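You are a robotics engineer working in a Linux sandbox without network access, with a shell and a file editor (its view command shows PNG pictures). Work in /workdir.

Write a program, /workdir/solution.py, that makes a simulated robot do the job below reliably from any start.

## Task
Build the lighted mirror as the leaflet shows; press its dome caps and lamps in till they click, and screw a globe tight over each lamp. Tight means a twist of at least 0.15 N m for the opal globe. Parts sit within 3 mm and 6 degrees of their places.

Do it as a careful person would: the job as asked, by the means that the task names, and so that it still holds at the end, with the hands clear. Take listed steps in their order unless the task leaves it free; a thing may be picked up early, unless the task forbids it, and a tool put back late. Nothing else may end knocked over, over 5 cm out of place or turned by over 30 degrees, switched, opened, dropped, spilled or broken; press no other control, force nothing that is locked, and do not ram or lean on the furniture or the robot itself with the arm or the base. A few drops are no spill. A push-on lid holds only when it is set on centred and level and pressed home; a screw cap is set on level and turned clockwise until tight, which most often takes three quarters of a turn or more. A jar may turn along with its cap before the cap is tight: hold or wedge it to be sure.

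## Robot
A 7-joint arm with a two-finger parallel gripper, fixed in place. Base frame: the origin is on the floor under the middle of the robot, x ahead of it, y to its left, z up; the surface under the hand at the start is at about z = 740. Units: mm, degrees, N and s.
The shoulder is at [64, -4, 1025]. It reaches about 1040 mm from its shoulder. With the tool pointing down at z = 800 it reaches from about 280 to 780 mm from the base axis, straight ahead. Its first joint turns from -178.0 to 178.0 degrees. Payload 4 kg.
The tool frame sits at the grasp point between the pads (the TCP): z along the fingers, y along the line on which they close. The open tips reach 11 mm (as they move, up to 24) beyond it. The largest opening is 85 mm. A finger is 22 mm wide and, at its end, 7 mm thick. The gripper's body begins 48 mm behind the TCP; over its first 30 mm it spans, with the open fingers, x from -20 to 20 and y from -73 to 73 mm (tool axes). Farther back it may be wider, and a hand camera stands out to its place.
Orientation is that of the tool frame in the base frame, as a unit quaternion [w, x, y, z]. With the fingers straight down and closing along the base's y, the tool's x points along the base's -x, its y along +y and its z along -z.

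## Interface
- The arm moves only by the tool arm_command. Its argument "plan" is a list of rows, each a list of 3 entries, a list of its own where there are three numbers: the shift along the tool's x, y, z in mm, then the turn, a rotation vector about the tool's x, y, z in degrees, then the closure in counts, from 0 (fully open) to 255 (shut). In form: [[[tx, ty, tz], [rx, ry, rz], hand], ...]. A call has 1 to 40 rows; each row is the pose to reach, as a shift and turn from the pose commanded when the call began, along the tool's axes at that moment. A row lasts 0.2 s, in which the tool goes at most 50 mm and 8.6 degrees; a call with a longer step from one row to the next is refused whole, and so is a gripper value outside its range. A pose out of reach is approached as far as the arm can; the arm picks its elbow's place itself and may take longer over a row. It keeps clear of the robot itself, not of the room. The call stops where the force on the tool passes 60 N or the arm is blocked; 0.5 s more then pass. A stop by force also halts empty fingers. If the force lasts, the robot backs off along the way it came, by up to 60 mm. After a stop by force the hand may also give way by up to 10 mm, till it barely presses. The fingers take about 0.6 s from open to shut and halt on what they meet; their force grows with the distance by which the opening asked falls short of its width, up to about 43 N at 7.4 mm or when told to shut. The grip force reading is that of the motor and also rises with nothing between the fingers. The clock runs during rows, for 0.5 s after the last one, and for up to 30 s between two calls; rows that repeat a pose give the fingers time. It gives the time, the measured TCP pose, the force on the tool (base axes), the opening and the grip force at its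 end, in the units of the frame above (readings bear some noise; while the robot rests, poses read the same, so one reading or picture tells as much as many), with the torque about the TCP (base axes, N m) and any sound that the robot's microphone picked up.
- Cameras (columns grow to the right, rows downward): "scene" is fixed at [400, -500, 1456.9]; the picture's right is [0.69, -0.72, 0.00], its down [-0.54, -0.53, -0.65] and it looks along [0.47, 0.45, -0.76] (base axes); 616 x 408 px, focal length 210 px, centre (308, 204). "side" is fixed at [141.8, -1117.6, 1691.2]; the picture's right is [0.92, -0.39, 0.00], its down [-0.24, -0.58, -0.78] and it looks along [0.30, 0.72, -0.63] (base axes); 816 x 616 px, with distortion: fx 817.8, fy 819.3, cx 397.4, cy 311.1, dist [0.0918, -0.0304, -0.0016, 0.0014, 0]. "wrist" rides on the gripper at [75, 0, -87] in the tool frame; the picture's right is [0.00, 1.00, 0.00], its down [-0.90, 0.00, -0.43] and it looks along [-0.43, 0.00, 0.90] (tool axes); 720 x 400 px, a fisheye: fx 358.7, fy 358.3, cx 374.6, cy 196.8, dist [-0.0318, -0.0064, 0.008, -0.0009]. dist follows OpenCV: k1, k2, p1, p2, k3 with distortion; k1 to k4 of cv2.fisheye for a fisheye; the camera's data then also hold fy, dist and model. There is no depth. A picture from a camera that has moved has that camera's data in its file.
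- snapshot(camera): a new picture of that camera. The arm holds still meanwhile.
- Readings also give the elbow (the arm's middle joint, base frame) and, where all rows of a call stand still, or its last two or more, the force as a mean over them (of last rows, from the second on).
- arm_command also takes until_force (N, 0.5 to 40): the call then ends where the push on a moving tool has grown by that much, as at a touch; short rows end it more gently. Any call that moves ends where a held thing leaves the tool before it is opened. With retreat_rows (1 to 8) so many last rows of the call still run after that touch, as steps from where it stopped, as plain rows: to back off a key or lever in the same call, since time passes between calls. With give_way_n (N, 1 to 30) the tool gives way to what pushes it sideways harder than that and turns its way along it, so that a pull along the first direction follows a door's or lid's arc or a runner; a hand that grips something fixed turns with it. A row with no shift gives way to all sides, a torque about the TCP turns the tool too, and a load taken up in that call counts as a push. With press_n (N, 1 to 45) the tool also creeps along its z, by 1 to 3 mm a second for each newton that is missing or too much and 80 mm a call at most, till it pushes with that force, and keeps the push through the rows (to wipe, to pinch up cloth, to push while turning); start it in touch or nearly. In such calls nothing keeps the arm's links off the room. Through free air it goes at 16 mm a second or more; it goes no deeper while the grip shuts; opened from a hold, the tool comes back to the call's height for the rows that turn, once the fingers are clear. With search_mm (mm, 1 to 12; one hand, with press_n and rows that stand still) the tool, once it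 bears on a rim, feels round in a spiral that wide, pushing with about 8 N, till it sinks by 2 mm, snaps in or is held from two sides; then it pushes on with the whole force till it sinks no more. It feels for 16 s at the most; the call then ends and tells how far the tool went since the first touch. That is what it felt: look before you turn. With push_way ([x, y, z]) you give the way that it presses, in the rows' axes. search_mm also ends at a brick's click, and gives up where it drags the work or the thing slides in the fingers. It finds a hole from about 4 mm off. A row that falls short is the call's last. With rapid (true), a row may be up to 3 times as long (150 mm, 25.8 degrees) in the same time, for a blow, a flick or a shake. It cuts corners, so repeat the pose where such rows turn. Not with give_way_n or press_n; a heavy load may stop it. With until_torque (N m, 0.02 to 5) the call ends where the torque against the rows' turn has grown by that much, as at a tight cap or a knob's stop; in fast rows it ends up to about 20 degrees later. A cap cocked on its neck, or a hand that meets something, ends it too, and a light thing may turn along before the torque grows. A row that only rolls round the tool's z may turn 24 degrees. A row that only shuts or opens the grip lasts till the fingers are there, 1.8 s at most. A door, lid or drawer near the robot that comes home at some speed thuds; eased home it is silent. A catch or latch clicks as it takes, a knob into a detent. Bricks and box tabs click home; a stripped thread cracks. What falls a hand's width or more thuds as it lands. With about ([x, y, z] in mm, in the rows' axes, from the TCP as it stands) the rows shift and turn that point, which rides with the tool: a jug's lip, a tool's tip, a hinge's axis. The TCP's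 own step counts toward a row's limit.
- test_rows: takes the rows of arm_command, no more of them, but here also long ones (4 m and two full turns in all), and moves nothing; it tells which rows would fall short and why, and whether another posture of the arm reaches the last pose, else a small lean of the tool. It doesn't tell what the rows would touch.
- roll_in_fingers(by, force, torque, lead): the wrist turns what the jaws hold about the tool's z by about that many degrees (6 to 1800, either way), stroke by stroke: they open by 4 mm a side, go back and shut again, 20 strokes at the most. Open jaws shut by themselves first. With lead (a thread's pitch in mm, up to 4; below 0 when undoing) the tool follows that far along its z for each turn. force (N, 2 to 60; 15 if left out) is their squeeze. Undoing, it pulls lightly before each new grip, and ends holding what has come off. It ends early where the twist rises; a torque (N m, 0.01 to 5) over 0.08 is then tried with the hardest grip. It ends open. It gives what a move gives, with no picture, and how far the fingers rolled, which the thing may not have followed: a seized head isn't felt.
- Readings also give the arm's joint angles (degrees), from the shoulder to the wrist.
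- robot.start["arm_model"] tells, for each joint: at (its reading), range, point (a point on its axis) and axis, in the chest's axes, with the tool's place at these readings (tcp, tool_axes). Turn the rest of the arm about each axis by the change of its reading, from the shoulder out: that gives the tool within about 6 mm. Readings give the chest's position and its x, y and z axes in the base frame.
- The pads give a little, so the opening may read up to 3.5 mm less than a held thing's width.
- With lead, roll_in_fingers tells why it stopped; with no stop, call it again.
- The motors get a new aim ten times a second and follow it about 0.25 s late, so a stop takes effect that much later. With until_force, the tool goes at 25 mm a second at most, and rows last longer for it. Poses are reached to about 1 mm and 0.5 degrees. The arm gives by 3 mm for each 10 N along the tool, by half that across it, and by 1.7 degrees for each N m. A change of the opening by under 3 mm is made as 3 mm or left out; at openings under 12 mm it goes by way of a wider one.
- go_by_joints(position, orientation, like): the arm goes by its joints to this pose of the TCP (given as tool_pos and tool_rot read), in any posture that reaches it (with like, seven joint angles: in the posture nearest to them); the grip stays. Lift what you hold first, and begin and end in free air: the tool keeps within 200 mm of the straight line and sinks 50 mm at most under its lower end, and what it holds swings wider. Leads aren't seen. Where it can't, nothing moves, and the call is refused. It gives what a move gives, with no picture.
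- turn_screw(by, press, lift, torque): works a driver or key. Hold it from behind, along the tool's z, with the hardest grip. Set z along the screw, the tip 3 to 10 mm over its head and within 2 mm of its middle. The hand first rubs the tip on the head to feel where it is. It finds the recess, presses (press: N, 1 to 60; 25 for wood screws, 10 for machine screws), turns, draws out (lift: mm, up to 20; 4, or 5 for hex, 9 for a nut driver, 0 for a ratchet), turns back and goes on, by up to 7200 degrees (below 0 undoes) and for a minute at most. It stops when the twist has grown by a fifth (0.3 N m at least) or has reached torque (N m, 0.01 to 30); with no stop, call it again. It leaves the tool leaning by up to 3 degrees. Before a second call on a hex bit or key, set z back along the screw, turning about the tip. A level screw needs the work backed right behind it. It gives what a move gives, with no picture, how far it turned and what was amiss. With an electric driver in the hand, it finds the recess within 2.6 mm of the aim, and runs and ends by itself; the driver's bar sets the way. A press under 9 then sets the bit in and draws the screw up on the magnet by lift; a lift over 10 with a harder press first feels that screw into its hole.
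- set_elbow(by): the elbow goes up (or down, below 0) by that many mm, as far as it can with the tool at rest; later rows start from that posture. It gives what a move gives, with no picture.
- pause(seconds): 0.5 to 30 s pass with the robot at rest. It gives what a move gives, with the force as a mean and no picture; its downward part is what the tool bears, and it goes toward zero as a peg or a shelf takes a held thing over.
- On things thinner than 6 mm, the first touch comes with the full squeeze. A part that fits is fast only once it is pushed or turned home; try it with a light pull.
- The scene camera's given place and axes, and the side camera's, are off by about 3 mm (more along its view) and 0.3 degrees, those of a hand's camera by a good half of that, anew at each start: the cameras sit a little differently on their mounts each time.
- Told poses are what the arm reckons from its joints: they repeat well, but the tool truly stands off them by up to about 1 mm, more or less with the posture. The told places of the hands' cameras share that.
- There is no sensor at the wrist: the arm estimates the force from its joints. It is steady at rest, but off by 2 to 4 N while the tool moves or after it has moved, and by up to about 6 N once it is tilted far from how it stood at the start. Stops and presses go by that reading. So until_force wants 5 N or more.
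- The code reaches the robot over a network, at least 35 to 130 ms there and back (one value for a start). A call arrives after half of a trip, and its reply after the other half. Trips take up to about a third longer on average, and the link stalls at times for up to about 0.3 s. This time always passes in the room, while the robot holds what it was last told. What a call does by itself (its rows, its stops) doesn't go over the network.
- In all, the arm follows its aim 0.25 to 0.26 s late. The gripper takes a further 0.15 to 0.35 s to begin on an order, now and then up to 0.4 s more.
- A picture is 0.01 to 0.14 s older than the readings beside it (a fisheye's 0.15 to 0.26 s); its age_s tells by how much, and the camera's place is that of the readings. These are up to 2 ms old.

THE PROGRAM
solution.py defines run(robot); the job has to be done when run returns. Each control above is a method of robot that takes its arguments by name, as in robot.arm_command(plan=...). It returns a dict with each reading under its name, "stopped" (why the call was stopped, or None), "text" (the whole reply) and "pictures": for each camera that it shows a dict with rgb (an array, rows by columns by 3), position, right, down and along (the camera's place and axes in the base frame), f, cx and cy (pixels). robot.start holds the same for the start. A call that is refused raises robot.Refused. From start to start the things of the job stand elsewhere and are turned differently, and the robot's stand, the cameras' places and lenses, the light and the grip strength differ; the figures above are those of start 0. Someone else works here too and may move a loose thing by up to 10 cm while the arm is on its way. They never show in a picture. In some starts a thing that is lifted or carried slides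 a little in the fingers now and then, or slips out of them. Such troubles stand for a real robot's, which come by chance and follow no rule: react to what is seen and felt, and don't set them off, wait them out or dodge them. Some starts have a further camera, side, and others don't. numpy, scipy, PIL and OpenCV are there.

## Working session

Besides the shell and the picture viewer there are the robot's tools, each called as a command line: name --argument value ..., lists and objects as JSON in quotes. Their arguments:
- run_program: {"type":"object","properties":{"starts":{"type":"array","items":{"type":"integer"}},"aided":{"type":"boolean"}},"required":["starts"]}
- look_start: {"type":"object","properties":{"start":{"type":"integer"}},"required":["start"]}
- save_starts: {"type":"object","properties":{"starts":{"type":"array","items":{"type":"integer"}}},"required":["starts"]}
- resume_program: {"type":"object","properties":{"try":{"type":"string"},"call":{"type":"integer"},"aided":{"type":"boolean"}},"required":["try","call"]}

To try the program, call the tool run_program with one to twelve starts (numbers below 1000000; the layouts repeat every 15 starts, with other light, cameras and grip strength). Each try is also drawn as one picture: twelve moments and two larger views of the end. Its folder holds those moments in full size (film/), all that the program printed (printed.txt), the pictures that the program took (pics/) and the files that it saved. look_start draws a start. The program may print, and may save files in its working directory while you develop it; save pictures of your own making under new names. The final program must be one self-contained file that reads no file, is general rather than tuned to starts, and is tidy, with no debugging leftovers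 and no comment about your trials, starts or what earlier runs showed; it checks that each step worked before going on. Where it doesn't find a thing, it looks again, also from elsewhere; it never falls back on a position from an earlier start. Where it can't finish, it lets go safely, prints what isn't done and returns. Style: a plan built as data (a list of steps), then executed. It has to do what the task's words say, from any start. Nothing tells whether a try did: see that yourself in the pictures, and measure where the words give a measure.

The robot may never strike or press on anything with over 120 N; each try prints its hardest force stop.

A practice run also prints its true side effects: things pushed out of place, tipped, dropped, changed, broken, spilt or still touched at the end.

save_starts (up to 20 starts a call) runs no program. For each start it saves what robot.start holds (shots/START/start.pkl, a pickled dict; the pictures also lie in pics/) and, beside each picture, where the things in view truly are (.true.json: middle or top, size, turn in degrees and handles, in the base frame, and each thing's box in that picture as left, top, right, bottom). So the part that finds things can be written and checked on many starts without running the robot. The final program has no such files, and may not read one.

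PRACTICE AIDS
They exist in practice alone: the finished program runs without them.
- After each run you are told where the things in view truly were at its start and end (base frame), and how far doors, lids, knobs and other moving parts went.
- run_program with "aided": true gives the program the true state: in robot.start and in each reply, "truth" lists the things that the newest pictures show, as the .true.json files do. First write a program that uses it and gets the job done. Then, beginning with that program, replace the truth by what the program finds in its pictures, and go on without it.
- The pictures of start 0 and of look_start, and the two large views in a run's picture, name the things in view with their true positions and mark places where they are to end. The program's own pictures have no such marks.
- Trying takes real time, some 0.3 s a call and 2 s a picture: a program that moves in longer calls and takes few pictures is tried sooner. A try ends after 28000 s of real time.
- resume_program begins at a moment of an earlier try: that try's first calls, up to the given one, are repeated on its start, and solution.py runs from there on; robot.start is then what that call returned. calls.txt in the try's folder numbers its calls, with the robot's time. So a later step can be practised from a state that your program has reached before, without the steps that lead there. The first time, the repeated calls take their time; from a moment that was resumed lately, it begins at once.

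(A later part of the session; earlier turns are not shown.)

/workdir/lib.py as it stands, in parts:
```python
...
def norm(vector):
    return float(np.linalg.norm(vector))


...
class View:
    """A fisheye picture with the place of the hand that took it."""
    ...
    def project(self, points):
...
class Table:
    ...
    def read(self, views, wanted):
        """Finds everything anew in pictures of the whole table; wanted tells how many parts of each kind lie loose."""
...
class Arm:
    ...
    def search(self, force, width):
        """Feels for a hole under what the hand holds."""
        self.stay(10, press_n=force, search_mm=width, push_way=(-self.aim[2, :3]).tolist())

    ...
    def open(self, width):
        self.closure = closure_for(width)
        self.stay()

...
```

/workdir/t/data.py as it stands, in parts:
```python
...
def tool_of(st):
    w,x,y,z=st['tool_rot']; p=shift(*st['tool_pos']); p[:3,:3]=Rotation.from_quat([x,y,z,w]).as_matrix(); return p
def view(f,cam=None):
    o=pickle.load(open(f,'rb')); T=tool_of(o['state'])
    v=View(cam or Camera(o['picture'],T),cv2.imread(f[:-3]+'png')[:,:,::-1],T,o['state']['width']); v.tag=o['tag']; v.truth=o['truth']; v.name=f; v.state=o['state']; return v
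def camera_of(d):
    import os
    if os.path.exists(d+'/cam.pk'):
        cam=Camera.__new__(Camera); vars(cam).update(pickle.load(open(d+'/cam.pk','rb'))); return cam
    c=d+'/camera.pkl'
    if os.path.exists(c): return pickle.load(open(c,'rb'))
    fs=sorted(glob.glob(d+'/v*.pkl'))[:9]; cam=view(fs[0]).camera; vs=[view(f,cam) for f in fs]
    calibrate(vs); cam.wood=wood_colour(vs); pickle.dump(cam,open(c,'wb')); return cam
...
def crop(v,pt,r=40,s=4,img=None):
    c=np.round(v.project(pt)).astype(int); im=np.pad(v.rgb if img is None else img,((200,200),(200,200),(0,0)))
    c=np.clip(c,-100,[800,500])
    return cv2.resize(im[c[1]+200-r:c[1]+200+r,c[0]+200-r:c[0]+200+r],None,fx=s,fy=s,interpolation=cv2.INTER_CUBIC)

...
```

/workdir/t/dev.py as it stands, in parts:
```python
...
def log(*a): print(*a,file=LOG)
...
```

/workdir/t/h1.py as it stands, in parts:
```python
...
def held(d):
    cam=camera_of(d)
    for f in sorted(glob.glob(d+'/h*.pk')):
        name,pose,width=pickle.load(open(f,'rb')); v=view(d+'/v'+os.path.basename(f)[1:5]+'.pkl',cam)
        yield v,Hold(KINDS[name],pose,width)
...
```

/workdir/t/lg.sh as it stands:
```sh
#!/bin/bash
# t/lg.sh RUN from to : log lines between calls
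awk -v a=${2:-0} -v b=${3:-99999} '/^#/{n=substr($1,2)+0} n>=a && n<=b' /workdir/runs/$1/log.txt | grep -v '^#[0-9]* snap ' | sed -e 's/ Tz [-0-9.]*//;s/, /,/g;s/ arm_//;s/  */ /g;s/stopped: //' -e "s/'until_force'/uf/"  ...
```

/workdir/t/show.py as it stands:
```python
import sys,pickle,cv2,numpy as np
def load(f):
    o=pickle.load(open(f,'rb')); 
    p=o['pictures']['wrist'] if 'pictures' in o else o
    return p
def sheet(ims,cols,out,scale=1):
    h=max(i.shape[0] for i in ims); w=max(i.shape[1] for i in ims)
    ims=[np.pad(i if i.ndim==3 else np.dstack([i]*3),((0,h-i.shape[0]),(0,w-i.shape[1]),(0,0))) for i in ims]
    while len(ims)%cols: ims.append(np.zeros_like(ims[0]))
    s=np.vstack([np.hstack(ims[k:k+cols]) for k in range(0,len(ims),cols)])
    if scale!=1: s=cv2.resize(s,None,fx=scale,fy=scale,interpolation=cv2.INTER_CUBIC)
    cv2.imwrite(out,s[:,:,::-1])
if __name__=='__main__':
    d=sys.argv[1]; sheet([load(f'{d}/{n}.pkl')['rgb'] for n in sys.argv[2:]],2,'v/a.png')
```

```bash
cd /workdir && W=170 t/lg.sh 015_start6 415 515 | grep -v '^#[0-9]* 1 t' | sed 's/ r[0-9]* / /;s/ j \[.*,\([-0-9]*\)\]/ j7 \1/' | head -120
```

```text
#415 5 t 739.5 [519.3,72.7,838.4] F [-0.1,-1.4,-3.6] w 22.7 j7 25
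=== STEP screw_on opal globe call 415
#417 12 t 745.2 [552.2,312.9,858.0] F [1.2,-1.7,-2.0] w 85.3 j7 -22
#420 7 t 747.4 [624.3,148.0,858.4] F [2.1,1.1,-2.4] w 85.3 j7 -6
= inspected opal globe [ 1.9 300.6 32.5] tilt 0.0 like 0.98 dTRUE [ 0.4 -1.3 1.5] tilt 0 yaw -90.0
= grasp 0.01 at [ 1.9 300.6 41.4] head 31 pitch 0 open 61 hold [ 0. -0. 8.86] alpha -0.0 skew 0.0 roll -30.0 True
#423 5 t 750.5 [605.1,239.1,830.3] F [0.4,-0.8,-1.8] w 61.2 j7 -8
= refine opal globe [ 1. 300.2 32.5] tilt 0.0 like 1.00 dTRUE [-0.6 -1.7 1.5] tilt 0 yaw -90.0 moved [-1. -0.4 0. ]
#425 3 t 751.8 [604.0,238.5,810.9] F [-0.2,-1.5,-1.2] w 61.2 j7 -9
#426 12 {uf: 7.0} t 754.8 [604.5,238.3,781.1] F [2.0,-1.0,-2.2] w 61.2 j7 -9
= lowered -0.3 [ 0.1 -0. ]
#428 5 t 758.3 [604.5,238.8,827.1] F [1.2,1.2,-1.4] w 42.5 j7 -9
= truth-hold in tool axes [ 1. -0.8 -0. ] tilt 0 (mine 0.2) yaw -90.0 (mine 0.3)
= refine opal globe [ -0.5 299.7 78.5] tilt 0.2 like 0.58 dTRUE [-2. -2.1 1.5] tilt 0 yaw -90.0 moved [-1.5 -0.9 0. ]
= held hold [-1.72 -0. 8.6 ] alpha 0.0 skew 0.0 roll -30.0
#431 27 t 764.7 [670.7,-179.7,844.8] F [-1.4,-0.7,-1.0] w 42.5 j7 -100
= truth-hold in tool axes [ 1.8 -0.4 -0.3] tilt 0 (mine 0.2) yaw 118.0 (mine -151.6)
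= frame fit 0.88 [-0.03 0.97 1.31] [ 0.1 0.11 -0.12] dTRUE [ -0.5 -0.7 -15.7] tilt 0 yaw -92.0
#433 3 t 766.1 [671.5,-178.6,837.7] F [1.4,-1.7,-2.0] w 42.5 j7 -101
= present (82,-114) at [ 81.4 -115.6 60.1] head -120 pitch 0
#434 16 {uf: 7.0} t 769.5 [672.0,-179.7,807.2] F [0.7,0.7,1.0] w 42.5 j7 -101 stopped in row 14: TOUCH
= lowered 0.1 [-0.1 -0.8]
#435 6 {'until_torque': 0.3} t 771.2 [671.3,-178.6,806.9] F [0.6,-0.9,1.8] w 42.5 j7 -135
= twist 39
#437 3 t 773.6 [670.8,-178.6,807.2] F [1.1,-0.7,-3.7] w 51.8 j7 -135
#438 15 t 778.7 [670.7,-178.7,806.3] F [0.6,1.1,-1.3] w 51.8 j7 102
#440 22 {'until_torque': 0.3} t 784.5 [672.6,-176.7,806.1] F [-1.1,-0.7,-1.9] w 14.0 j7 6 heard: pop stopped in row 13: the torque grew by the 
= twist 101
#441 6 {'until_torque': 0.3} t 786.6 [673.3,-177.7,806.0] F [0.6,-0.6,1.4] w 14.0 j7 -31
= twist 40
#443 3 t 789.0 [673.4,-176.7,806.1] F [0.3,-0.5,-4.3] w 52.9 j7 -31
#444 10 t 792.7 [672.6,-177.4,805.9] F [-1.3,0.4,-1.8] w 52.6 j7 131
#446 22 {'until_torque': 0.3} t 798.6 [672.5,-177.4,805.1] F [2.0,0.3,-0.3] w 14.0 j7 59 heard: pop stopped in row 11: the torque grew by the a
= twist 74
#447 6 {'until_torque': 0.3} t 800.8 [672.2,-177.5,804.7] F [-0.6,-1.2,0.5] w 14.0 j7 22
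= twist 40
#449 3 t 803.4 [672.2,-177.4,804.9] F [1.5,0.5,-2.8] w 52.9 j7 22
#450 7 t 806.2 [672.3,-177.2,804.8] F [2.0,0.5,-2.8] w 52.9 j7 134
#452 22 {'until_torque': 0.3} t 813.2 [674.3,-178.2,803.3] F [0.4,0.2,0.7] w 14.0 j7 -36 heard: pop
#453 13 {'until_torque': 0.3} t 816.8 [672.5,-177.2,802.6] F [-1.5,1.4,-0.9] w 14.0 j7 -124
= twist 274
#455 3 t 819.1 [673.5,-178.2,803.6] F [0.5,1.1,-1.1] w 51.5 j7 -124
#456 15 t 824.4 [673.5,-178.5,803.3] F [0.1,1.0,-1.6] w 51.5 j7 124
#458 22 {'until_torque': 0.3} t 827.8 [673.0,-178.7,803.1] F [0.3,1.3,-2.4] w 14.0 j7 94 heard: pop stopped in row 6: the torque grew by the am
= twist 31
#459 6 {'until_torque': 0.3} t 830.4 [672.0,-177.5,802.7] F [-0.5,-0.7,0.3] w 14.0 j7 56
= twist 40
#461 3 t 833.0 [672.3,-178.3,803.1] F [0.9,0.0,-1.7] w 52.9 j7 56
#462 6 t 835.3 [672.0,-177.8,802.4] F [-0.4,-1.6,-2.0] w 52.9 j7 137
#464 22 {'until_torque': 0.3} t 839.1 [672.0,-177.1,802.1] F [1.1,0.6,-2.6] w 14.0 j7 107 stopped in row 5: the torque grew by the amount asked
= twist 30
#465 6 {'until_torque': 0.3} t 841.4 [672.6,-176.4,802.0] F [-0.2,0.5,0.8] w 14.0 j7 68
= twist 40
#467 3 t 843.9 [672.6,-176.9,802.0] F [-1.4,1.1,-3.6] w 52.6 j7 68
#468 5 t 846.0 [672.5,-177.1,801.6] F [0.5,0.4,-4.1] w 52.6 j7 137
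#470 22 {'until_torque': 0.3} t 849.3 [672.5,-177.4,801.8] F [1.4,-2.4,-2.5] w 14.0 j7 116 stopped in row 4: the torque grew by the amount aske
= twist 22
#471 6 {'until_torque': 0.3} t 851.1 [672.3,-176.2,801.5] F [1.4,-0.2,0.8] w 14.0 j7 78
= twist 39
#473 3 t 853.5 [672.3,-176.2,801.6] F [1.8,-1.5,-1.7] w 51.5 j7 77
#474 5 t 855.4 [672.1,-176.1,801.1] F [-1.1,0.7,-1.1] w 51.5 j7 138
#476 22 {'until_torque': 0.3} t 859.4 [672.6,-177.9,801.4] F [1.1,0.8,-1.3] w 14.0 j7 92 stopped in row 8: the torque grew by the amount asked;
= twist 47
#477 6 {'until_torque': 0.3} t 861.2 [672.1,-177.4,801.2] F [-0.4,-0.1,1.9] w 14.0 j7 54
= twist 40
#479 3 t 863.9 [673.3,-177.6,801.4] F [0.7,-0.2,-0.9] w 52.9 j7 53
#480 6 t 866.2 [672.5,-177.8,801.5] F [3.4,2.2,-2.0] w 52.9 j7 137
#482 22 {'until_torque': 0.3} t 871.1 [671.9,-178.1,800.4] F [0.1,0.6,-1.7] w 14.0 j7 56 stopped in row 12: the torque grew by the amount asked
= twist 84
#483 6 {'until_torque': 0.3} t 873.3 [672.1,-177.6,800.2] F [0.6,-1.0,-0.2] w 14.0 j7 18
= twist 40
#485 3 t 875.7 [672.5,-176.6,800.4] F [-1.2,-0.7,-3.7] w 52.6 j7 18
#486 8 t 878.6 [672.4,-176.7,799.9] F [1.0,0.7,-2.8] w 52.6 j7 136
#488 22 {'until_torque': 0.3} t 882.7 [672.4,-176.5,799.6] F [1.2,-0.8,-1.6] w 14.0 j7 89 stopped in row 7: the torque grew by the amount asked
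= twist 48
#489 6 {'until_torque': 0.3} t 885.1 [672.4,-177.6,799.2] F [1.3,-0.7,-2.1] w 14.0 j7 51 stopped in row 6: the torque grew by the amount asked;
= twist 40
#491 3 t 887.5 [672.3,-177.5,800.3] F [0.2,-1.7,-2.1] w 52.6 j7 51
#492 6 t 889.8 [672.2,-177.4,799.9] F [0.2,0.5,-2.2] w 52.6 j7 138
#494 22 {'until_torque': 0.3} t 896.4 [673.4,-177.9,798.5] F [0.7,-1.8,-1.1] w 14.0 j7 -37
#495 13 {'until_torque': 0.3} t 901.2 [672.5,-177.4,798.2] F [-1.4,1.6,-1.1] w 14.0 j7 -128
= twist 277
#497 3 t 903.5 [673.3,-178.4,798.2] F [0.8,-1.2,-1.4] w 51.5 j7 -129
#498 15 t 908.9 [673.0,-178.3,798.2] F [2.7,0.4,-1.1] w 51.5 j7 128
#500 22 {'until_torque': 0.3} t 911.9 [672.9,-178.2,798.2] F [0.3,1.3,-1.4] w 14.0 j7 110 stopped in row 4: the torque grew by the amount asked
= twist 19
#501 6 {'until_torque': 0.3} t 914.0 [672.5,-179.2,797.9] F [-0.3,-0.8,2.1] w 14.0 j7 71
= twist 40
#503 3 t 916.6 [672.5,-178.2,798.2] F [0.5,-0.2,-1.3] w 52.6 j7 71
#504 5 t 918.6 [672.9,-178.2,797.3] F [1.0,-0.3,-0.8] w 52.6 j7 139
#506 22 {'until_torque': 0.3} t 921.6 [672.6,-177.8,797.6] F [0.0,1.0,-0.2] w 14.0 j7 126 stopped in row 3: the torque grew by the amount asked
= twist 13
#507 6 {'until_torque': 0.3} t 923.8 [672.6,-177.8,797.6] F [2.3,0.2,2.0] w 14.0 j7 86
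= twist 39
#509 3 t 926.5 [672.8,-177.4,797.7] F [1.3,0.5,-4.0] w 52.6 j7 86
#510 4 t 928.3 [672.8,-177.3,797.4] F [1.1,0.3,-0.9] w 52.6 j7 139
#512 22 {'until_torque': 0.3} t 930.9 [672.9,-177.5,797.7] F [0.7,0.1,-1.8] w 14.0 j7 133 stopped in row 3: the torque grew by the amount asked
= twist 7
#513 6 {'until_torque': 0.3} t 932.5 [672.8,-177.5,797.7] F [1.0,-0.6,-3.0] w 14.0 j7 108 stopped in row 4: the torque grew by the amount asked
= twist 25
#515 5 t 935.3 [673.2,-177.3,842.5] F [-1.0,0.0,-3.7] w 52.6 j7 110
=== STEP screw_on opal globe call 515
```

View /workdir/runs/015_start6/film.png

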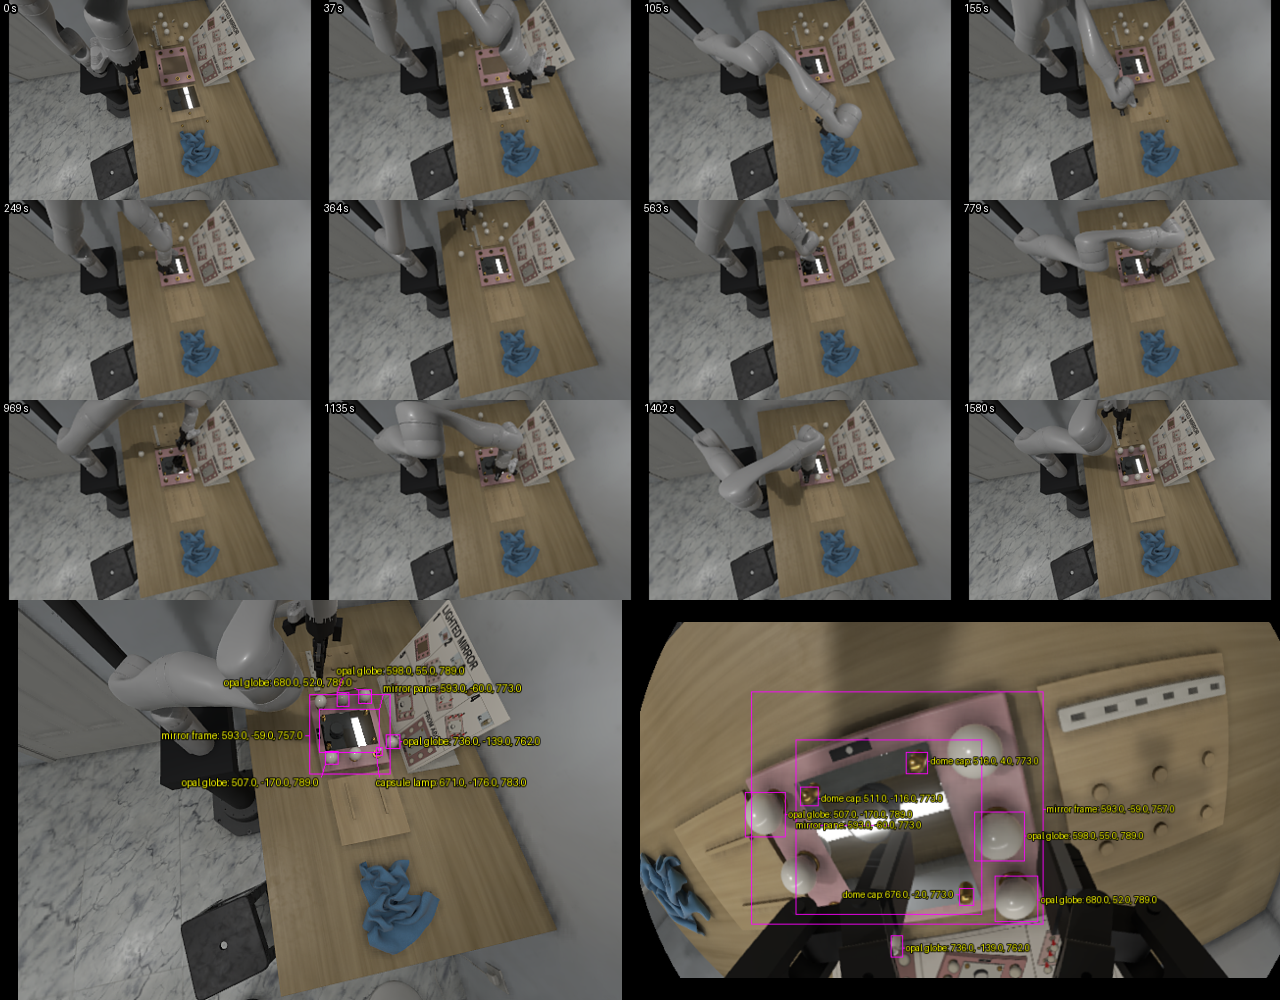

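```bash
cd /workdir && f(){ W=170 t/lg.sh $1 $2 $3 | grep '^=\|!!!' | grep -v 'refine\|truth-hold' | cut -c1-150; }; echo S2; f 015_start2 106 160; echo S3; f 015_start3 404 470; echo S3b;  f 015_start3 147 175
```

```text
S2
=== STEP press_in dome cap call 106
= inspected opal globe [ 48.4 224.2 32.5] tilt 0.0 like 0.98 dTRUE [ 44. -71. 1.5] tilt 0 yaw -90.0
= grasp 3.00 at [ 48.4 224.2 41.4] head 0 pitch 0 open 61 hold [0. 0. 8.86] alpha 0.0 skew 0.0 roll 0.0 True
= lowered -0.1 [ 0.3 -0.2]
= held hold [-0.97 0. 8.8 ] alpha 0.0 skew 0.0 roll 0.0
= rest 1.86 at [-198. -319.6 33.3] head 0 pitch 0
= lowered -0.0 [ 0.6 -0.4]
= inspected opal globe [-196.9 -320.1 24.5] tilt 0.0 like 0.98 dTRUE [ 46.1 -601.5 1.5] tilt 0 yaw 146.0
= grasp 3.00 at [-196.9 -320.1 33.4] head 0 pitch 0 open 61 hold [-0. 0. 8.86] alpha 0.0 skew 0.0 roll 0.0 True
= lowered 0.0 [ 0.2 -0.4]
= held hold [-0.95 -0. 8.9 ] alpha 0.0 skew 0.0 roll 0.0
= rest 1.66 at [-198.3 -239.6 33.4] head 0 pitch 0
= lowered 0.1 [-0.3 0. ]
= inspected opal globe [-197.8 -239.7 24.5] tilt 0.0 like 0.98 dTRUE [ 45.4 -521.1 1.5] tilt 0 yaw 146.0
= grasp 3.00 at [-197.8 -239.7 33.4] head 0 pitch 0 open 61 hold [ 0. -0. 8.86] alpha 0.0 skew 0.0 roll 0.0 True
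= lowered -0.6 [0.3 0.1]
= held hold [-0.61 -0. 8.3 ] alpha -0.0 skew 0.0 roll 0.0
= rest 1.53 at [-198.4 -319.6 32.8] head 0 pitch 0
S3
=== STEP press_in capsule lamp call 404
= inspected opal globe [ 28.2 288.8 32.5] tilt 0.0 like 0.99 dTRUE [-0.3 0.4 1.5] tilt 0 yaw -90.0
= grasp 3.00 at [ 28.2 288.8 41.4] head 25 pitch 0 open 60 hold [ 0. -0. 8.86] alpha -0.0 skew 0.0 roll -30.0 True
= lowered -0.4 [-0.8 0.6]
= held hold [-0.24 -0. 8.5 ] alpha 0.0 skew 0.0 roll -30.0
= rest 1.33 at [-238.5 -124. 33. ] head -4 pitch 0
= lowered 0.5 [-0.5 0.2]
= inspected opal globe [ 34.1 362.5 32.5] tilt 0.0 like 0.99 dTRUE [-0.3 0.4 1.5] tilt 0 yaw -90.0
= grasp 3.00 at [ 34.1 362.5 41.4] head -4 pitch 0 open 61 hold [0. 0. 8.86] alpha 0.0 skew 0.0 roll 0.0 True
= lowered 0.2 [ 0.5 -0.1]
= held hold [-1.51 0. 9.1 ] alpha 0.0 skew 0.0 roll 0.0
= rest 1.72 at [-315.3 -206. 33.6] head -4 pitch 0
= lowered -0.1 [0.4 0.2]
= inspected opal globe [ 41.3 476.5 24.5] tilt 0.0 like 1.00 dTRUE [265.8 246.6 1.5] tilt 0 yaw 45.0
= grasp 3.05 at [ 39.9 476.3 33.3] head 10 pitch 7 open 60 hold [0.26 0. 8.91] alpha 7.5 skew 0.0 roll -15.0 False
= lowered -0.5 [-0.4 0.1]
= held hold [0.65 0. 8.45] alpha 7.5 skew 0.0 roll -15.0
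= rest 1.78 at [-240.7 -2.5 32.8] head -124 pitch 7
= lowered 0.3 [0. 0.7]
= inspected opal globe [-244. 252.2 24.5] tilt 0.0 like 0.98 dTRUE [-0.6 0.1 1.5] tilt 0 yaw 45.0
= grasp 3.05 at [-242.6 252.5 33.3] head 10 pitch -7 open 60 hold [-0.26 -0. 8.91] alpha -7.5 skew 0.0 roll -15.0 False
S3b
=== STEP press_in capsule lamp call 147
= inspected capsule lamp [-66.4 450.2 7.3] tilt 91.0 like 0.90 dTRUE [-1.8 1.2 0.3] tilt 90 yaw -61.0
= grasp 3.09 at [-67.8 453.4 25. ] head 113 pitch 0 open 32 hold [-3.5 0. 17.65] alpha 91.0 skew 0.0 roll 3.1 False
= lowered -0.4 [-0. 0.]
!!! TROUBLE what the hand held has slipped out
```

```bash
cd /workdir && cat t/data.py t/m3.py; for s in 2 3 12 14 4 9; do echo S$s; grep -n '= table' runs/015_start$s/log.txt | cut -c1-260 | sed 's/mount \[[^]]*\]//;s/capsule //g;s/dome //g;s/opal //g;s/array//g'; done
```

```text
import sys,glob,pickle,cv2,numpy as np
sys.path.insert(0,'/workdir'); sys.path.insert(0,'/workdir/t')
from lib import *
from show import sheet
np.set_printoptions(precision=2,suppress=True,linewidth=200)
def tool_of(st):
    w,x,y,z=st['tool_rot']; p=shift(*st['tool_pos']); p[:3,:3]=Rotation.from_quat([x,y,z,w]).as_matrix(); return p
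def view(f,cam=None):
    o=pickle.load(open(f,'rb')); T=tool_of(o['state'])
    v=View(cam or Camera(o['picture'],T),cv2.imread(f[:-3]+'png')[:,:,::-1],T,o['state']['width']); v.tag=o['tag']; v.truth=o['truth']; v.name=f; v.state=o['state']; return v
def camera_of(d):
    import os
    if os.path.exists(d+'/cam.pk'):
        cam=Camera.__new__(Camera); vars(cam).update(pickle.load(open(d+'/cam.pk','rb'))); return cam
    c=d+'/camera.pkl'
    if os.path.exists(c): return pickle.load(open(c,'rb'))
    fs=sorted(glob.glob(d+'/v*.pkl'))[:9]; cam=view(fs[0]).camera; vs=[view(f,cam) for f in fs]
    calibrate(vs); cam.wood=wood_colour(vs); pickle.dump(cam,open(c,'wb')); return cam
def views(d,tag=None):
    cam=camera_of(d)
    return [view(f,cam) for f in sorted(glob.glob(d+'/v*.pkl')) if tag is None or pickle.load(open(f,'rb'))['tag'].startswith(tag)]
def crop(v,pt,r=40,s=4,img=None):
    c=np.round(v.project(pt)).astype(int); im=np.pad(v.rgb if img is None else img,((200,200),(200,200),(0,0)))
    c=np.clip(c,-100,[800,500])
    return cv2.resize(im[c[1]+200-r:c[1]+200+r,c[0]+200-r:c[0]+200+r],None,fx=s,fy=s,interpolation=cv2.INTER_CUBIC)

def overlay(v,pts,s=2,col=(0,255,0),im=None):
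    if im is None: im=cv2.resize(v.rgb,None,fx=s,fy=s,interpolation=cv2.INTER_CUBIC)
    for p in pts: cv2.circle(im,tuple(np.round(((p+.5)*s-.5)*16).astype(int)),12,col,-1,cv2.LINE_AA,4)
    return im
def true_frame(v):
    fr=[t for t in v.truth if 'frame' in t['name']][0]; return flat_pose(fr['centre'][0],fr['centre'][1],740,fr['yaw']+90)
from t.data import *
import time
def chart_image(T,views):
    ch=T.chart; P=ch.ground+UP*(T.floor()+5)[...,None]; acc=0;W=1e-9
    for v in views:
        px=v.project(P); d=v.eye-P; w=np.maximum(d[...,2]/np.linalg.norm(d,axis=2),0)**20*sample(v.clear,px)
        acc=acc+sample(v.rgb,px)*w[...,None]; W=W+w
    im=np.clip(acc/W[...,None]*1.3,0,255).astype(np.uint8); h=T.relief().heights-ch.level
    im=cv2.resize(im,None,fx=2,fy=2,interpolation=cv2.INTER_CUBIC); H=cv2.resize(h,None,fx=2,fy=2,interpolation=cv2.INTER_NEAREST)
    e=(cv2.dilate(H,np.ones((2,2)))-cv2.erode(H,np.ones((2,2))))>5; im[e]=(255,0,0)
    im=np.ascontiguousarray(im[::-1,::-1])
    for p in T.loose:
        c=ch.cells(p.centre)*2; cv2.putText(im,'%s %.2f t%d'%(p.kind.name.split()[1][0],p.likeness,p.tilt),(int(im.shape[1]-c[1])+10,int(im.shape[0]-c[0])),0,.45,(0,255,0))
    return im
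def read(d):
    import os
    vs=views(d,'survey')[:9]; t=time.time()
    F=spot_frame(views(d,'first')[:1] or vs[:3],np.array([60,0,1025])); T=Table(F); T.read(vs,{CAP:4,LAMP:6,GLOBE:6}); 
    return T,vs,time.time()-t
if __name__=='__main__':
    ims=[]
    for d in sys.argv[1:]:
        T,vs,t=read('runs/'+d); print(d,'%.1f s'%t,[sum(p.kind is k for p in T.loose) for k in(CAP,LAMP,GLOBE)]); I=inverse(T.frame)
        for n in('pane','board','rack','leaflet'):
            p=getattr(T,n); print('  ',n,None if p is None else ((I@p)[:3,3].round(1),turn_of(I@p).round(1)),end='')
        print(); truth=[t for v in vs for t in v.truth or []]
        if truth:
          for p in T.loose:
            t=min(truth,key=lambda t:norm(t['centre']-p.centre)); 
            print('  ',p.kind.name[-5:],apply(I,p.centre).round(),'%.2f tilt %d'%(p.likeness,p.tilt),(p.centre-t['centre']).round(1) if norm(p.centre-t['centre'])<15 else '',t['tilt'], round(wrap(bearing(-p.pose[:3,2])-t['yaw'])) if p.kind is LAMP else '')
        ims.append(chart_image(T,vs))
    sheet(ims,1,'v/a.png')
S2
26:= table [599.4  -3.5 740. ] [('cap', 4, 4), ('lamp', 6, 6), ('globe', 6, 6)] []  weak []
331:= table [599.9  -3.3 740. ] [('cap', 1, 1), ('lamp', 6, 6), ('globe', 6, 6)] []  weak []
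522:= table [600.1  -3.5 740. ] [('cap', 1, 1), ('lamp', 6, 6), ('globe', 6, 6)] []  weak [('lamp', ([-89.1, 170.9,  10.5]), 0.68)]
718:= table [599.6  -3.9 740. ] [('cap', 1, 1), ('lamp', 6, 6), ('globe', 6, 6)] []  weak []
918:= table [599.9  -3.4 740. ] [('cap', 1, 1), ('lamp', 6, 6), ('globe', 6, 6)] []  weak []
1114:= table [601.8  -4.  740. ] [('cap', 1, 1), ('lamp', 6, 6), ('globe', 6, 6)] []  weak []
S3
25:= table [ 648.5 -150.6  740. ] [('cap', 4, 4), ('lamp', 6, 6), ('globe', 6, 6)] []  weak []
229:= table [ 648.7 -151.1  740. ] [('cap', 0, 0), ('lamp', 6, 6), ('globe', 6, 6)] []  weak []
711:= table [ 649.  -150.6  740. ] [('cap', 0, 0), ('lamp', 0, 1), ('globe', 6, 6)] []  weak []
734:= table [ 649.6 -151.2  740. ] [('cap', 0, 0), ('lamp', 0, 1), ('globe', 6, 6)] []  weak []
757:= table [ 649.1 -151.   740. ] [('cap', 0, 0), ('lamp', 1, 1), ('globe', 6, 6)] []  weak [('lamp', ([75.8, 50.2, 30.5]), 0.37)]
784:= table [ 649.1 -151.2  740. ] [('cap', 0, 0), ('lamp', 1, 1), ('globe', 6, 6)] []  weak [('lamp', ([-340.3, -175.8,    7.2]), 0.62)]
811:= table [ 648.9 -150.7  740. ] [('cap', 0, 0), ('lamp', 1, 1), ('globe', 6, 6)] []  weak [('lamp', ([ 71. , -61.4,  34.9]), 0.36)]
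S12
25:= table [601.6  45.5 740. ] [('cap', 4, 4), ('lamp', 6, 6), ('globe', 6, 6)] []  weak []
120:= table [601.8  45.8 740. ] [('cap', 3, 3), ('lamp', 6, 6), ('globe', 6, 6)] []  weak []
244:= table [601.5  45.3 740. ] [('cap', 1, 1), ('lamp', 6, 6), ('globe', 6, 6)] []  weak []
299:= table [601.6  45.2 740. ] [('cap', 1, 1), ('lamp', 6, 6), ('globe', 6, 6)] []  weak []
340:= table [601.5  45.5 740. ] [('cap', 1, 1), ('lamp', 6, 6), ('globe', 6, 6)] []  weak []
540:= table [601.6  45.4 740. ] [('cap', 0, 0), ('lamp', 4, 4), ('globe', 6, 6)] []  weak []
686:= table [601.   45.9 740. ] [('cap', 0, 0), ('lamp', 2, 2), ('globe', 6, 6)] []  weak []
807:= table [600.   45.5 740. ] [('cap', 0, 0), ('lamp', 0, 2), ('globe', 6, 6)] []  weak []
830:= table [600.   45.5 740. ] [('cap', 0, 0), ('lamp', 2, 2), ('globe', 6, 6)] []  weak []
961:= table [600.5  45.5 740. ] [('cap', 0, 0), ('lamp', 0, 1), ('globe', 6, 6)] []  weak []
984:= table [600.8  45.6 740. ] [('cap', 0, 0), ('lamp', 1, 1), ('globe', 6, 6)] []  weak []
1084:= table [600.2  44.8 740. ] [('cap', 0, 0), ('lamp', 0, 1), ('globe', 6, 6)] []  weak []
1107:= table [600.3  45.2 740. ] [('cap', 0, 0), ('lamp', 1, 1), ('globe', 6, 6)] []  weak []
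1304:= table [600.9  45.8 740. ] [('cap', 0, 0), ('lamp', 0, 1), ('globe', 6, 6)] []  weak []
S14
25:= table [ 597.1 -103.1  740. ] [('cap', 4, 4), ('lamp', 6, 6), ('globe', 6, 6)] []  weak []
343:= table [ 597.8 -103.9  740. ] [('cap', 0, 0), ('lamp', 5, 5), ('globe', 6, 6)] []  weak []
501:= table [ 597.3 -103.3  740. ] [('cap', 0, 0), ('lamp', 2, 2), ('globe', 6, 6)] []  weak [('lamp', ([ 301.8, -735.5,    4.5]), 0.43), ('lamp', ([ 68.2, -64.2,  29. ]), 0.38)]
697:= table [ 596.4 -103.8  740. ] [('cap', 0, 0), ('lamp', 2, 2), ('globe', 6, 6)] []  weak [('lamp', ([ 79.5, -47.7,  39.9]), 0.42)]
781:= table [ 596.9 -103.5  740. ] [('cap', 0, 0), ('lamp', 1, 1), ('globe', 6, 6)] []  weak [('lamp', ([ 417.3, -734.3,    4.6]), 0.38)]
972:= table [ 596.7 -103.8  740. ] [('cap', 0, 0), ('lamp', 1, 1), ('globe', 6, 6)] []  weak []
999:= table [ 597.6 -103.7  740. ] [('cap', 0, 0), ('lamp', 1, 1), ('globe', 6, 6)] []  weak [('lamp', ([ 425.4, -731.1,    5. ]), 0.4)]
1192:= table [ 596.8 -104.2  740. ] [('cap', 0, 0), ('lamp', 0, 1), ('globe', 6, 6)] []  weak []
1215:= table [ 597.1 -103.1  740. ] [('cap', 0, 0), ('lamp', 0, 1), ('globe', 6, 6)] []  weak []
S4
25:= table [ 621.9 -195.5  740. ] [('cap', 4, 4), ('lamp', 6, 6), ('globe', 6, 6)] []  weak []
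111:= table [ 622.1 -195.6  740. ] [('cap', 3, 3), ('lamp', 6, 6), ('globe', 6, 6)] []  weak []
284:= table [ 622.9 -195.3  740. ] [('cap', 1, 1), ('lamp', 6, 6), ('globe', 6, 6)] []  weak []
793:= table [ 622.7 -196.1  740. ] [('cap', 0, 0), ('lamp', 1, 1), ('globe', 6, 6)] []  weak []
S9
25:= table [600.3  47.  740. ] [('cap', 4, 4), ('lamp', 6, 6), ('globe', 6, 6)] []  weak [('cap', ([-185.4, -403. ,    2.8]), 0.58), ('cap', ([-127.2, -467.5,    3.3]), 0.57)]
341:= table [600.2  46.2 740. ] [('cap', 1, 1), ('lamp', 6, 6), ('globe', 6, 6)] []  weak []
1009:= table [600.9  46.8 740. ] [('cap', 0, 0), ('lamp', 1, 1), ('globe', 6, 6)] []  weak []
```

```bash
cd /workdir && cat t/show.py; cat > t/w1.py <<'E'
# crops of the nearest pictures round given base points: RUN x y z
from t.data import *
def near_crops(d,pt,n=2,R=70,first=0):
    import os
    cam=camera_of(d); out=[]
    for f in sorted(glob.glob(d+'/v*.pkl')):
        if int(f[-8:-4])<first: continue
        o=pickle.load(open(f,'rb')); T=tool_of(o['state']); v=View(cam,np.zeros((400,720,3),np.uint8),T,85); px=v.project(pt)
        if 60<px[0]<660 and 30<px[1]<250: out.append((norm(v.eye-pt),f))
    ims=[]
    for dist,f in sorted(out)[:n*3:3]:
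        v=view(f,cam); r=int(R*360/dist); im=crop(v,pt,min(r,99),1); im=cv2.resize(im,(300,300),interpolation=cv2.INTER_CUBIC)
        im=np.clip(im*(170/np.percentile(im,80)),0,255).astype(np.uint8); cv2.putText(im,d[-7:]+' '+f[-8:-4],(3,12),0,.45,(255,0,0)); ims.append(im)
    return ims
if __name__=='__main__':
    ims=[]
    for a in sys.argv[1:]:
        r,x,y,z,*k=a.split(','); ims+=near_crops('runs/'+r,np.array([x,y,z],float),first=int(k[0]) if k else 0)
    sheet(ims,4,'v/a.png')
E
python3 -m t.w1 015_start2,601,-480,747 015_start3,547,175,755 015_start12,498,299,755 015_start14,492,323,747 015_start4,542,4,755 015_start9,412,-356,747
```

```text
import sys,pickle,cv2,numpy as np
def load(f):
    o=pickle.load(open(f,'rb')); 
    p=o['pictures']['wrist'] if 'pictures' in o else o
    return p
def sheet(ims,cols,out,scale=1):
    h=max(i.shape[0] for i in ims); w=max(i.shape[1] for i in ims)
    ims=[np.pad(i if i.ndim==3 else np.dstack([i]*3),((0,h-i.shape[0]),(0,w-i.shape[1]),(0,0))) for i in ims]
    while len(ims)%cols: ims.append(np.zeros_like(ims[0]))
    s=np.vstack([np.hstack(ims[k:k+cols]) for k in range(0,len(ims),cols)])
    if scale!=1: s=cv2.resize(s,None,fx=scale,fy=scale,interpolation=cv2.INTER_CUBIC)
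    cv2.imwrite(out,s[:,:,::-1])
if __name__=='__main__':
    d=sys.argv[1]; sheet([load(f'{d}/{n}.pkl')['rgb'] for n in sys.argv[2:]],2,'v/a.png')
```

View /workdir/v/a.png

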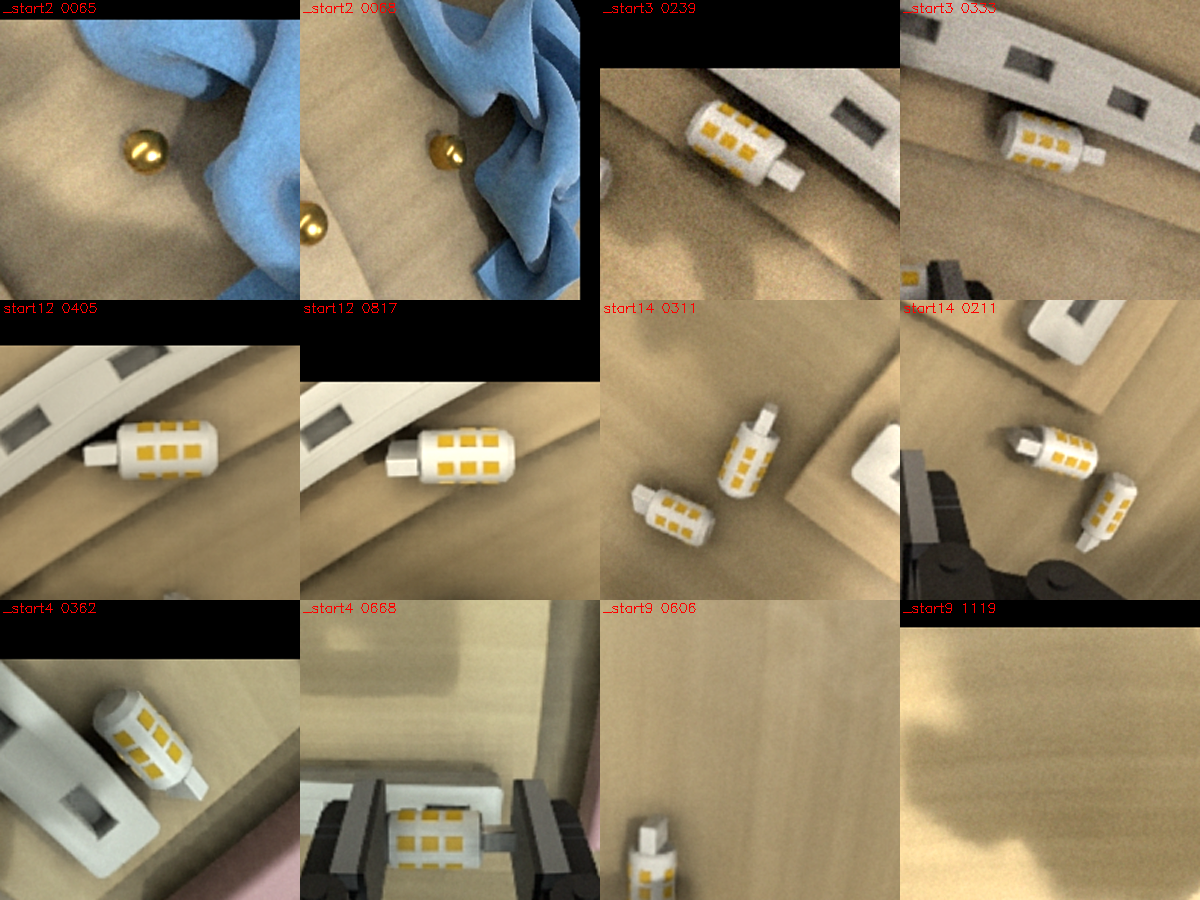

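```bash
cd /workdir && cat > t/s1.py <<'E'
# per insertion: hold error at pick and at seat, outcome
import re,sys,glob
for d in sorted(glob.glob('runs/%s_start*'%sys.argv[1]),key=lambda d:int(d.split('start')[1])):
    if len(sys.argv)>2 and d.split('start')[1] not in sys.argv[2:]: continue
    L=open(d+'/log.txt').read().split('\n'); print('==',d); kind=''; th=[]; held=''
    for i,l in enumerate(L):
        if l.startswith('=== STEP'): kind=l.split()[-3]
        if l.startswith('= truth-hold'): th.append(re.sub(r' +',' ',l[26:]))
        if l.startswith('= grasp'): th=[]
        if l.startswith('= held'): held=re.sub(r' +',' ',l[12:])
        if l.startswith('= present'):
            out=[]
            for m in L[i+1:]:
                if m.startswith(('=== STEP','!!! TROUBLE')):
                    if m[0]=='!': out.append(m[11:40])
                    break
                if m.startswith('= lowered'): out.append(m.split()[2])
                if 'search_mm' in m: out.append('S')
                if 'heard' in m: out.append(re.search(r'heard: (\w+)',m)[1])
                if m.startswith('= twist'): out.append('t'+m.split()[2])
            n=[m for m in L[:i] if m.startswith('#')][-1].split()[0]
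            t=th[-1] if th else ''
            t=re.sub(r' yaw.*','',t)
            print(n,kind,t,'|',held.split(' skew')[0],'|',' '.join(out[:12]))
E
python3 t/s1.py 015 12 1 4 7 14
```

```text
== runs/015_start1
#102 cap [-0.2 0.2 -0.2] tilt 1 (mine 0.2) | [ 1.86 -0. 17.9 ] alpha -0.0 | 0.3 snap 0.3
#201 cap [0.4 0.5 0. ] tilt 0 (mine 0.3) | [-6.34 0. 19.22] alpha 15.0 | 0.0 snap -0.6
#243 cap [-0.1 -0.5 -0.2] tilt 0 (mine 0.4) | [ 1.65 0. 17.9 ] alpha 0.0 | 0.4 snap 0.2
== runs/015_start4
#57 cap [1.4 0.1 0.2] tilt 0 (mine 0.2) | [ 1.11 0. 18.1 ] alpha 0.0 | -0.0 snap -0.1
#117 cap [ 0.7 -0.2 -0.1] tilt 0 (mine 0.2) | [ 1.07 0. 18.4 ] alpha 0.0 | -0.2 snap -0.5
#163 cap [ 0.4 -0.4 0.1] tilt 0 (mine 0.0) | [ 1.58 0. 18.1 ] alpha 0.0 | 0.3 snap -2.3
#209 cap [ 0.5 -0. -1.2] tilt 0 (mine 0.1) | [ 1.49 0. 17.7 ] alpha -0.0 | -1.1 -0.1 1.0  the dome cap did not click
#265 cap [ 0.9 -0.2 -0.2] tilt 0 (mine 0.3) | [-7.05 -0. 18.33] alpha 7.5 | -0.2 snap -0.1
#307 lamp [0.1 0.1 0.3] tilt 1 (mine 0.2) | [-0.9 -0. 25.37] alpha -45.3 | 1.2 snap 1.7
#349 lamp [ 0.1 0.2 -0.6] tilt 1 (mine 0.2) | [-0.48 -0. 25.2 ] alpha -45.6 | 1.2 snap 1.1
#396 lamp [ 0.4 -0.4 0.3] tilt 0 (mine 0.2) | [-0.55 0. 25.3 ] alpha -45.4 | 1.1 snap 1.9
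#438 lamp [ 0.6 -0.7 0.8] tilt 1 (mine 0.3) | [-0.22 -0. 25.57] alpha -46.0 | 1.2 snap 1.3
#480 lamp [0.5 0.1 0.6] tilt 1 (mine 0.2) | [-0.6 -0. 25.53] alpha -44.9 | 1.1 snap 1.7
#692 lamp [ 0.2 -0.2 2.1] tilt 2 (mine 0.2) | [-1.4 0. 25.01] alpha -45.6 | 7.5 S snap -1.8
#715 globe  | [-0.72 -0. 8.8 ] alpha -0.0 | -4.1 t48 t232 t259 t259 t262 t68 t1
#767 globe [0.2 0.1 0.3] tilt 0 (mine 0.1) | [-1.03 -0. 8.1 ] alpha -0.0 | -2.2 t30 t251 t261 t261 t262 t17 t4
#819 globe [ 1.2 -0.1 -0.1] tilt 0 (mine 0.1) | [-0.47 -0. 8.6 ] alpha 0.0 | -1.5 t176 t40 t252 t255 t257 t90 t16
#866 globe [ 2.5 -0.1 0.1] tilt 1 (mine 0.2) | [-1.63 0. 9.7 ] alpha 0.0 | -0.1 t112 t253 t118 t40 t269 t258 t119 t27 t5 t5
#924 globe  | [-0.97 0. 8.1 ] alpha 0.0 | -1.7 t81 t249 t254 t255 t244 t5
#991 globe [ 1.3 -0.2 0.2] tilt 0 (mine 0.1) | [-0.5 0. 8.7] alpha 0.0 | -2.0
== runs/015_start7
#58 cap [1.5 0.1 0.2] tilt 2 (mine 0.4) | [-9.52 -0. 19.08] alpha 15.0 | 0.1 snap -0.6
#80 cap [ 1. -0.2 0.4] tilt 0 (mine 0.3) | [ 1.08 -0. 17.7 ] alpha 0.0 | -0.4 snap -0.3
#102 cap [ 0.8 -0.3 -0.2] tilt 0 (mine 0.3) | [-7.03 0. 17.84] alpha 7.5 | -0.3 snap 0.4
#149 cap [ 3.5 0.4 -1.4] tilt 89 (mine 0.3) | [ 1.69 0. 17.8 ] alpha 0.0 | 5.9 S  the hand has slid off the pl
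#224 cap [0.9 0.6 0.3] tilt 0 (mine 0.3) | [ 1.73 0. 18.49] alpha 0.0 | -0.0 snap -0.1
#271 lamp [ 0.1 -0.5 0.8] tilt 2 (mine 0.2) | [-2.04 0. 25.24] alpha -38.9 | 1.1 snap -5.0
#318 lamp [ 0.3 -0. 1.2] tilt 2 (mine 0.0) | [-1.87 0. 24.55] alpha -38.7 | 8.1 S snap -5.5
#366 lamp [0.1 0.1 1.5] tilt 1 (mine 0.1) | [-2.13 0. 24.09] alpha -39.1 | 1.0 snap -4.1
#413 lamp [-0. -0.3 1.5] tilt 1 (mine 0.2) | [-2.35 -0. 24.6 ] alpha -38.9 | 1.4 snap -7.9
#455 lamp [ 1.2 -0.5 -0.8] tilt 2 (mine 0.1) | [-2.47 -0. 25.55] alpha -39.2 | 0.9 snap -4.7
#542 lamp [0.6 0.2 0.8] tilt 1 (mine 0.2) | [-2.29 -0. 25.01] alpha -39.1 | 6.0 S snap -10.0
#565 globe [ 1.3 -0.4 1.1] tilt 0 (mine 0.2) | [-0.38 0. 8.8 ] alpha 0.0 | -1.8 t241 t40 t232 t251 t259 t59 t6
#613 globe  | [-0.76 0. 8.4 ] alpha -0.0 | -1.7 t196 t254 t258 t260 t120 t9
#660 globe  | [-0.55 0. 8.8 ] alpha 0.0 | -1.8 t48 t253 t258 t258 t260 t8
#707 globe [ 1.3 -0. 0.3] tilt 0 (mine 0.2) | [-0.77 0. 8.6 ] alpha 0.0 | -1.7 t179 t261 t263 t264 t107 t11
#753 globe [ 0.2 -0.1 0.9] tilt 0 (mine 0.2) | [-0.4 -0. 8.6] alpha -0.0 | -0.0 t120 t234 t247 t251 t223 t9
#803 globe [ 0.9 -0.4 -0.2] tilt 0 (mine 0.1) | [-0.21 -0. 8.8 ] alpha 0.0 | -0.5 t171 t253 t255 t258 t198 t2
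== runs/015_start12
#57 cap [-0.5 0.1 0.3] tilt 0 (mine 0.1) | [ 1.2 0. 18. ] alpha 0.0 | 0.7 snap 0.6
#129 cap [ 1. -0.2 -0.9] tilt 0 (mine 0.1) | [ 6.61 0. 17.88] alpha -7.5 | -1.2 snap 0.1
#151 cap [-0.4 -0.5 -0.4] tilt 0 (mine 0.3) | [-2.22 0. 19.98] alpha 7.5 | -0.5 snap -0.9
#173 cap [1.7 1.3 0.6] tilt 90 (mine 0.3) | [-8.89 -0. 21.76] alpha 15.0 | 7.2 S -4.0 -0.0  the dome cap did not click
#230 cap [ 2.5 0.6 -1.3] tilt 90 (mine 0.3) | [ 1.53 0. 18.34] alpha 0.0 | 6.2 S  the hand has slid off the pl
#329 cap [ 0.6 0.2 -0.1] tilt 0 (mine 0.1) | [ 4.51 0. 17.8 ] alpha -0.0 | -0.4 snap -0.4
#371 lamp [ 1.2 -0.1 0.4] tilt 2 (mine 0.2) | [-3.36 0. 25.67] alpha -39.1 | 6.7 S snap -8.6
#434 lamp [ 0.5 -0.7 0.7] tilt 2 (mine 0.2) | [-0.79 -0. 25.3 ] alpha -46.0 | 1.2 snap -4.3
#514 lamp [ 1. -0.5 0.7] tilt 1 (mine 0.2) | [-1.11 0. 25.1 ] alpha -45.6 | 1.1 snap -6.2
#561 lamp [ 1. -0. 0.9] tilt 0 (mine 0.2) | [-0.3 0. 25.38] alpha -45.0 | 6.2 S snap -4.6
#669 lamp [ 0.4 -0.5 2.3] tilt 2 (mine 0.1) | [-1.11 -0. 25.25] alpha -45.2 | 7.9 S -9.0 -0.2  the capsule lamp did not cli
#803 lamp [-0.2 0.3 0.9] tilt 2 (mine 0.3) | [-3.22 0. 23.97] alpha -31.8 | 7.0 S snap -2.1
== runs/015_start14
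#57 cap [-0.2 -0.1 0.1] tilt 0 (mine 0.2) | [ 2.05 0. 18.2 ] alpha 0.0 | 0.3 snap -0.1
#79 cap [-0.2 0.3 -0.6] tilt 0 (mine 0.2) | [ 1.23 0. 18.1 ] alpha 0.0 | snap -1.1
#100 cap [0.2 0.4 0.1] tilt 0 (mine 0.1) | [-6.89 0. 18.75] alpha 7.5 | 0.0 snap -0.3
#146 cap [-0. 0.3 -0.1] tilt 0 (mine 0.2) | [ 1.61 0. 18.3 ] alpha 0.0 | -0.1 snap -0.3
#193 lamp [-0.1 1.1 0.9] tilt 3 (mine 0.1) | [-2.37 0. 24.84] alpha -38.8 | 1.3 snap -0.9
#240 lamp [ 0. -0.4 -0.3] tilt 2 (mine 0.1) | [-1.52 -0. 25.48] alpha -39.0 | 8.5 S  the hand has slid off the pl
#304 lamp [0.3 0. 0.6] tilt 2 (mine 0.3) | [-1.79 -0. 24.58] alpha -38.7 | 1.7 snap 1.0
#326 lamp [ 2. -0.4 -0.8] tilt 0 (mine 0.1) | [-3.62 0. 27.82] alpha -45.2 | 6.3 S snap -8.6
#379 lamp [ 1. -0.1 0.2] tilt 1 (mine 0.2) | [-1.2 -0. 25.01] alpha -45.4 | 1.6 snap 0.3
#626 lamp [0.5 0.7 0. ] tilt 1 (mine 0.0) | [-2.05 0. 24.71] alpha -38.3 | 1.2 snap -1.9
```

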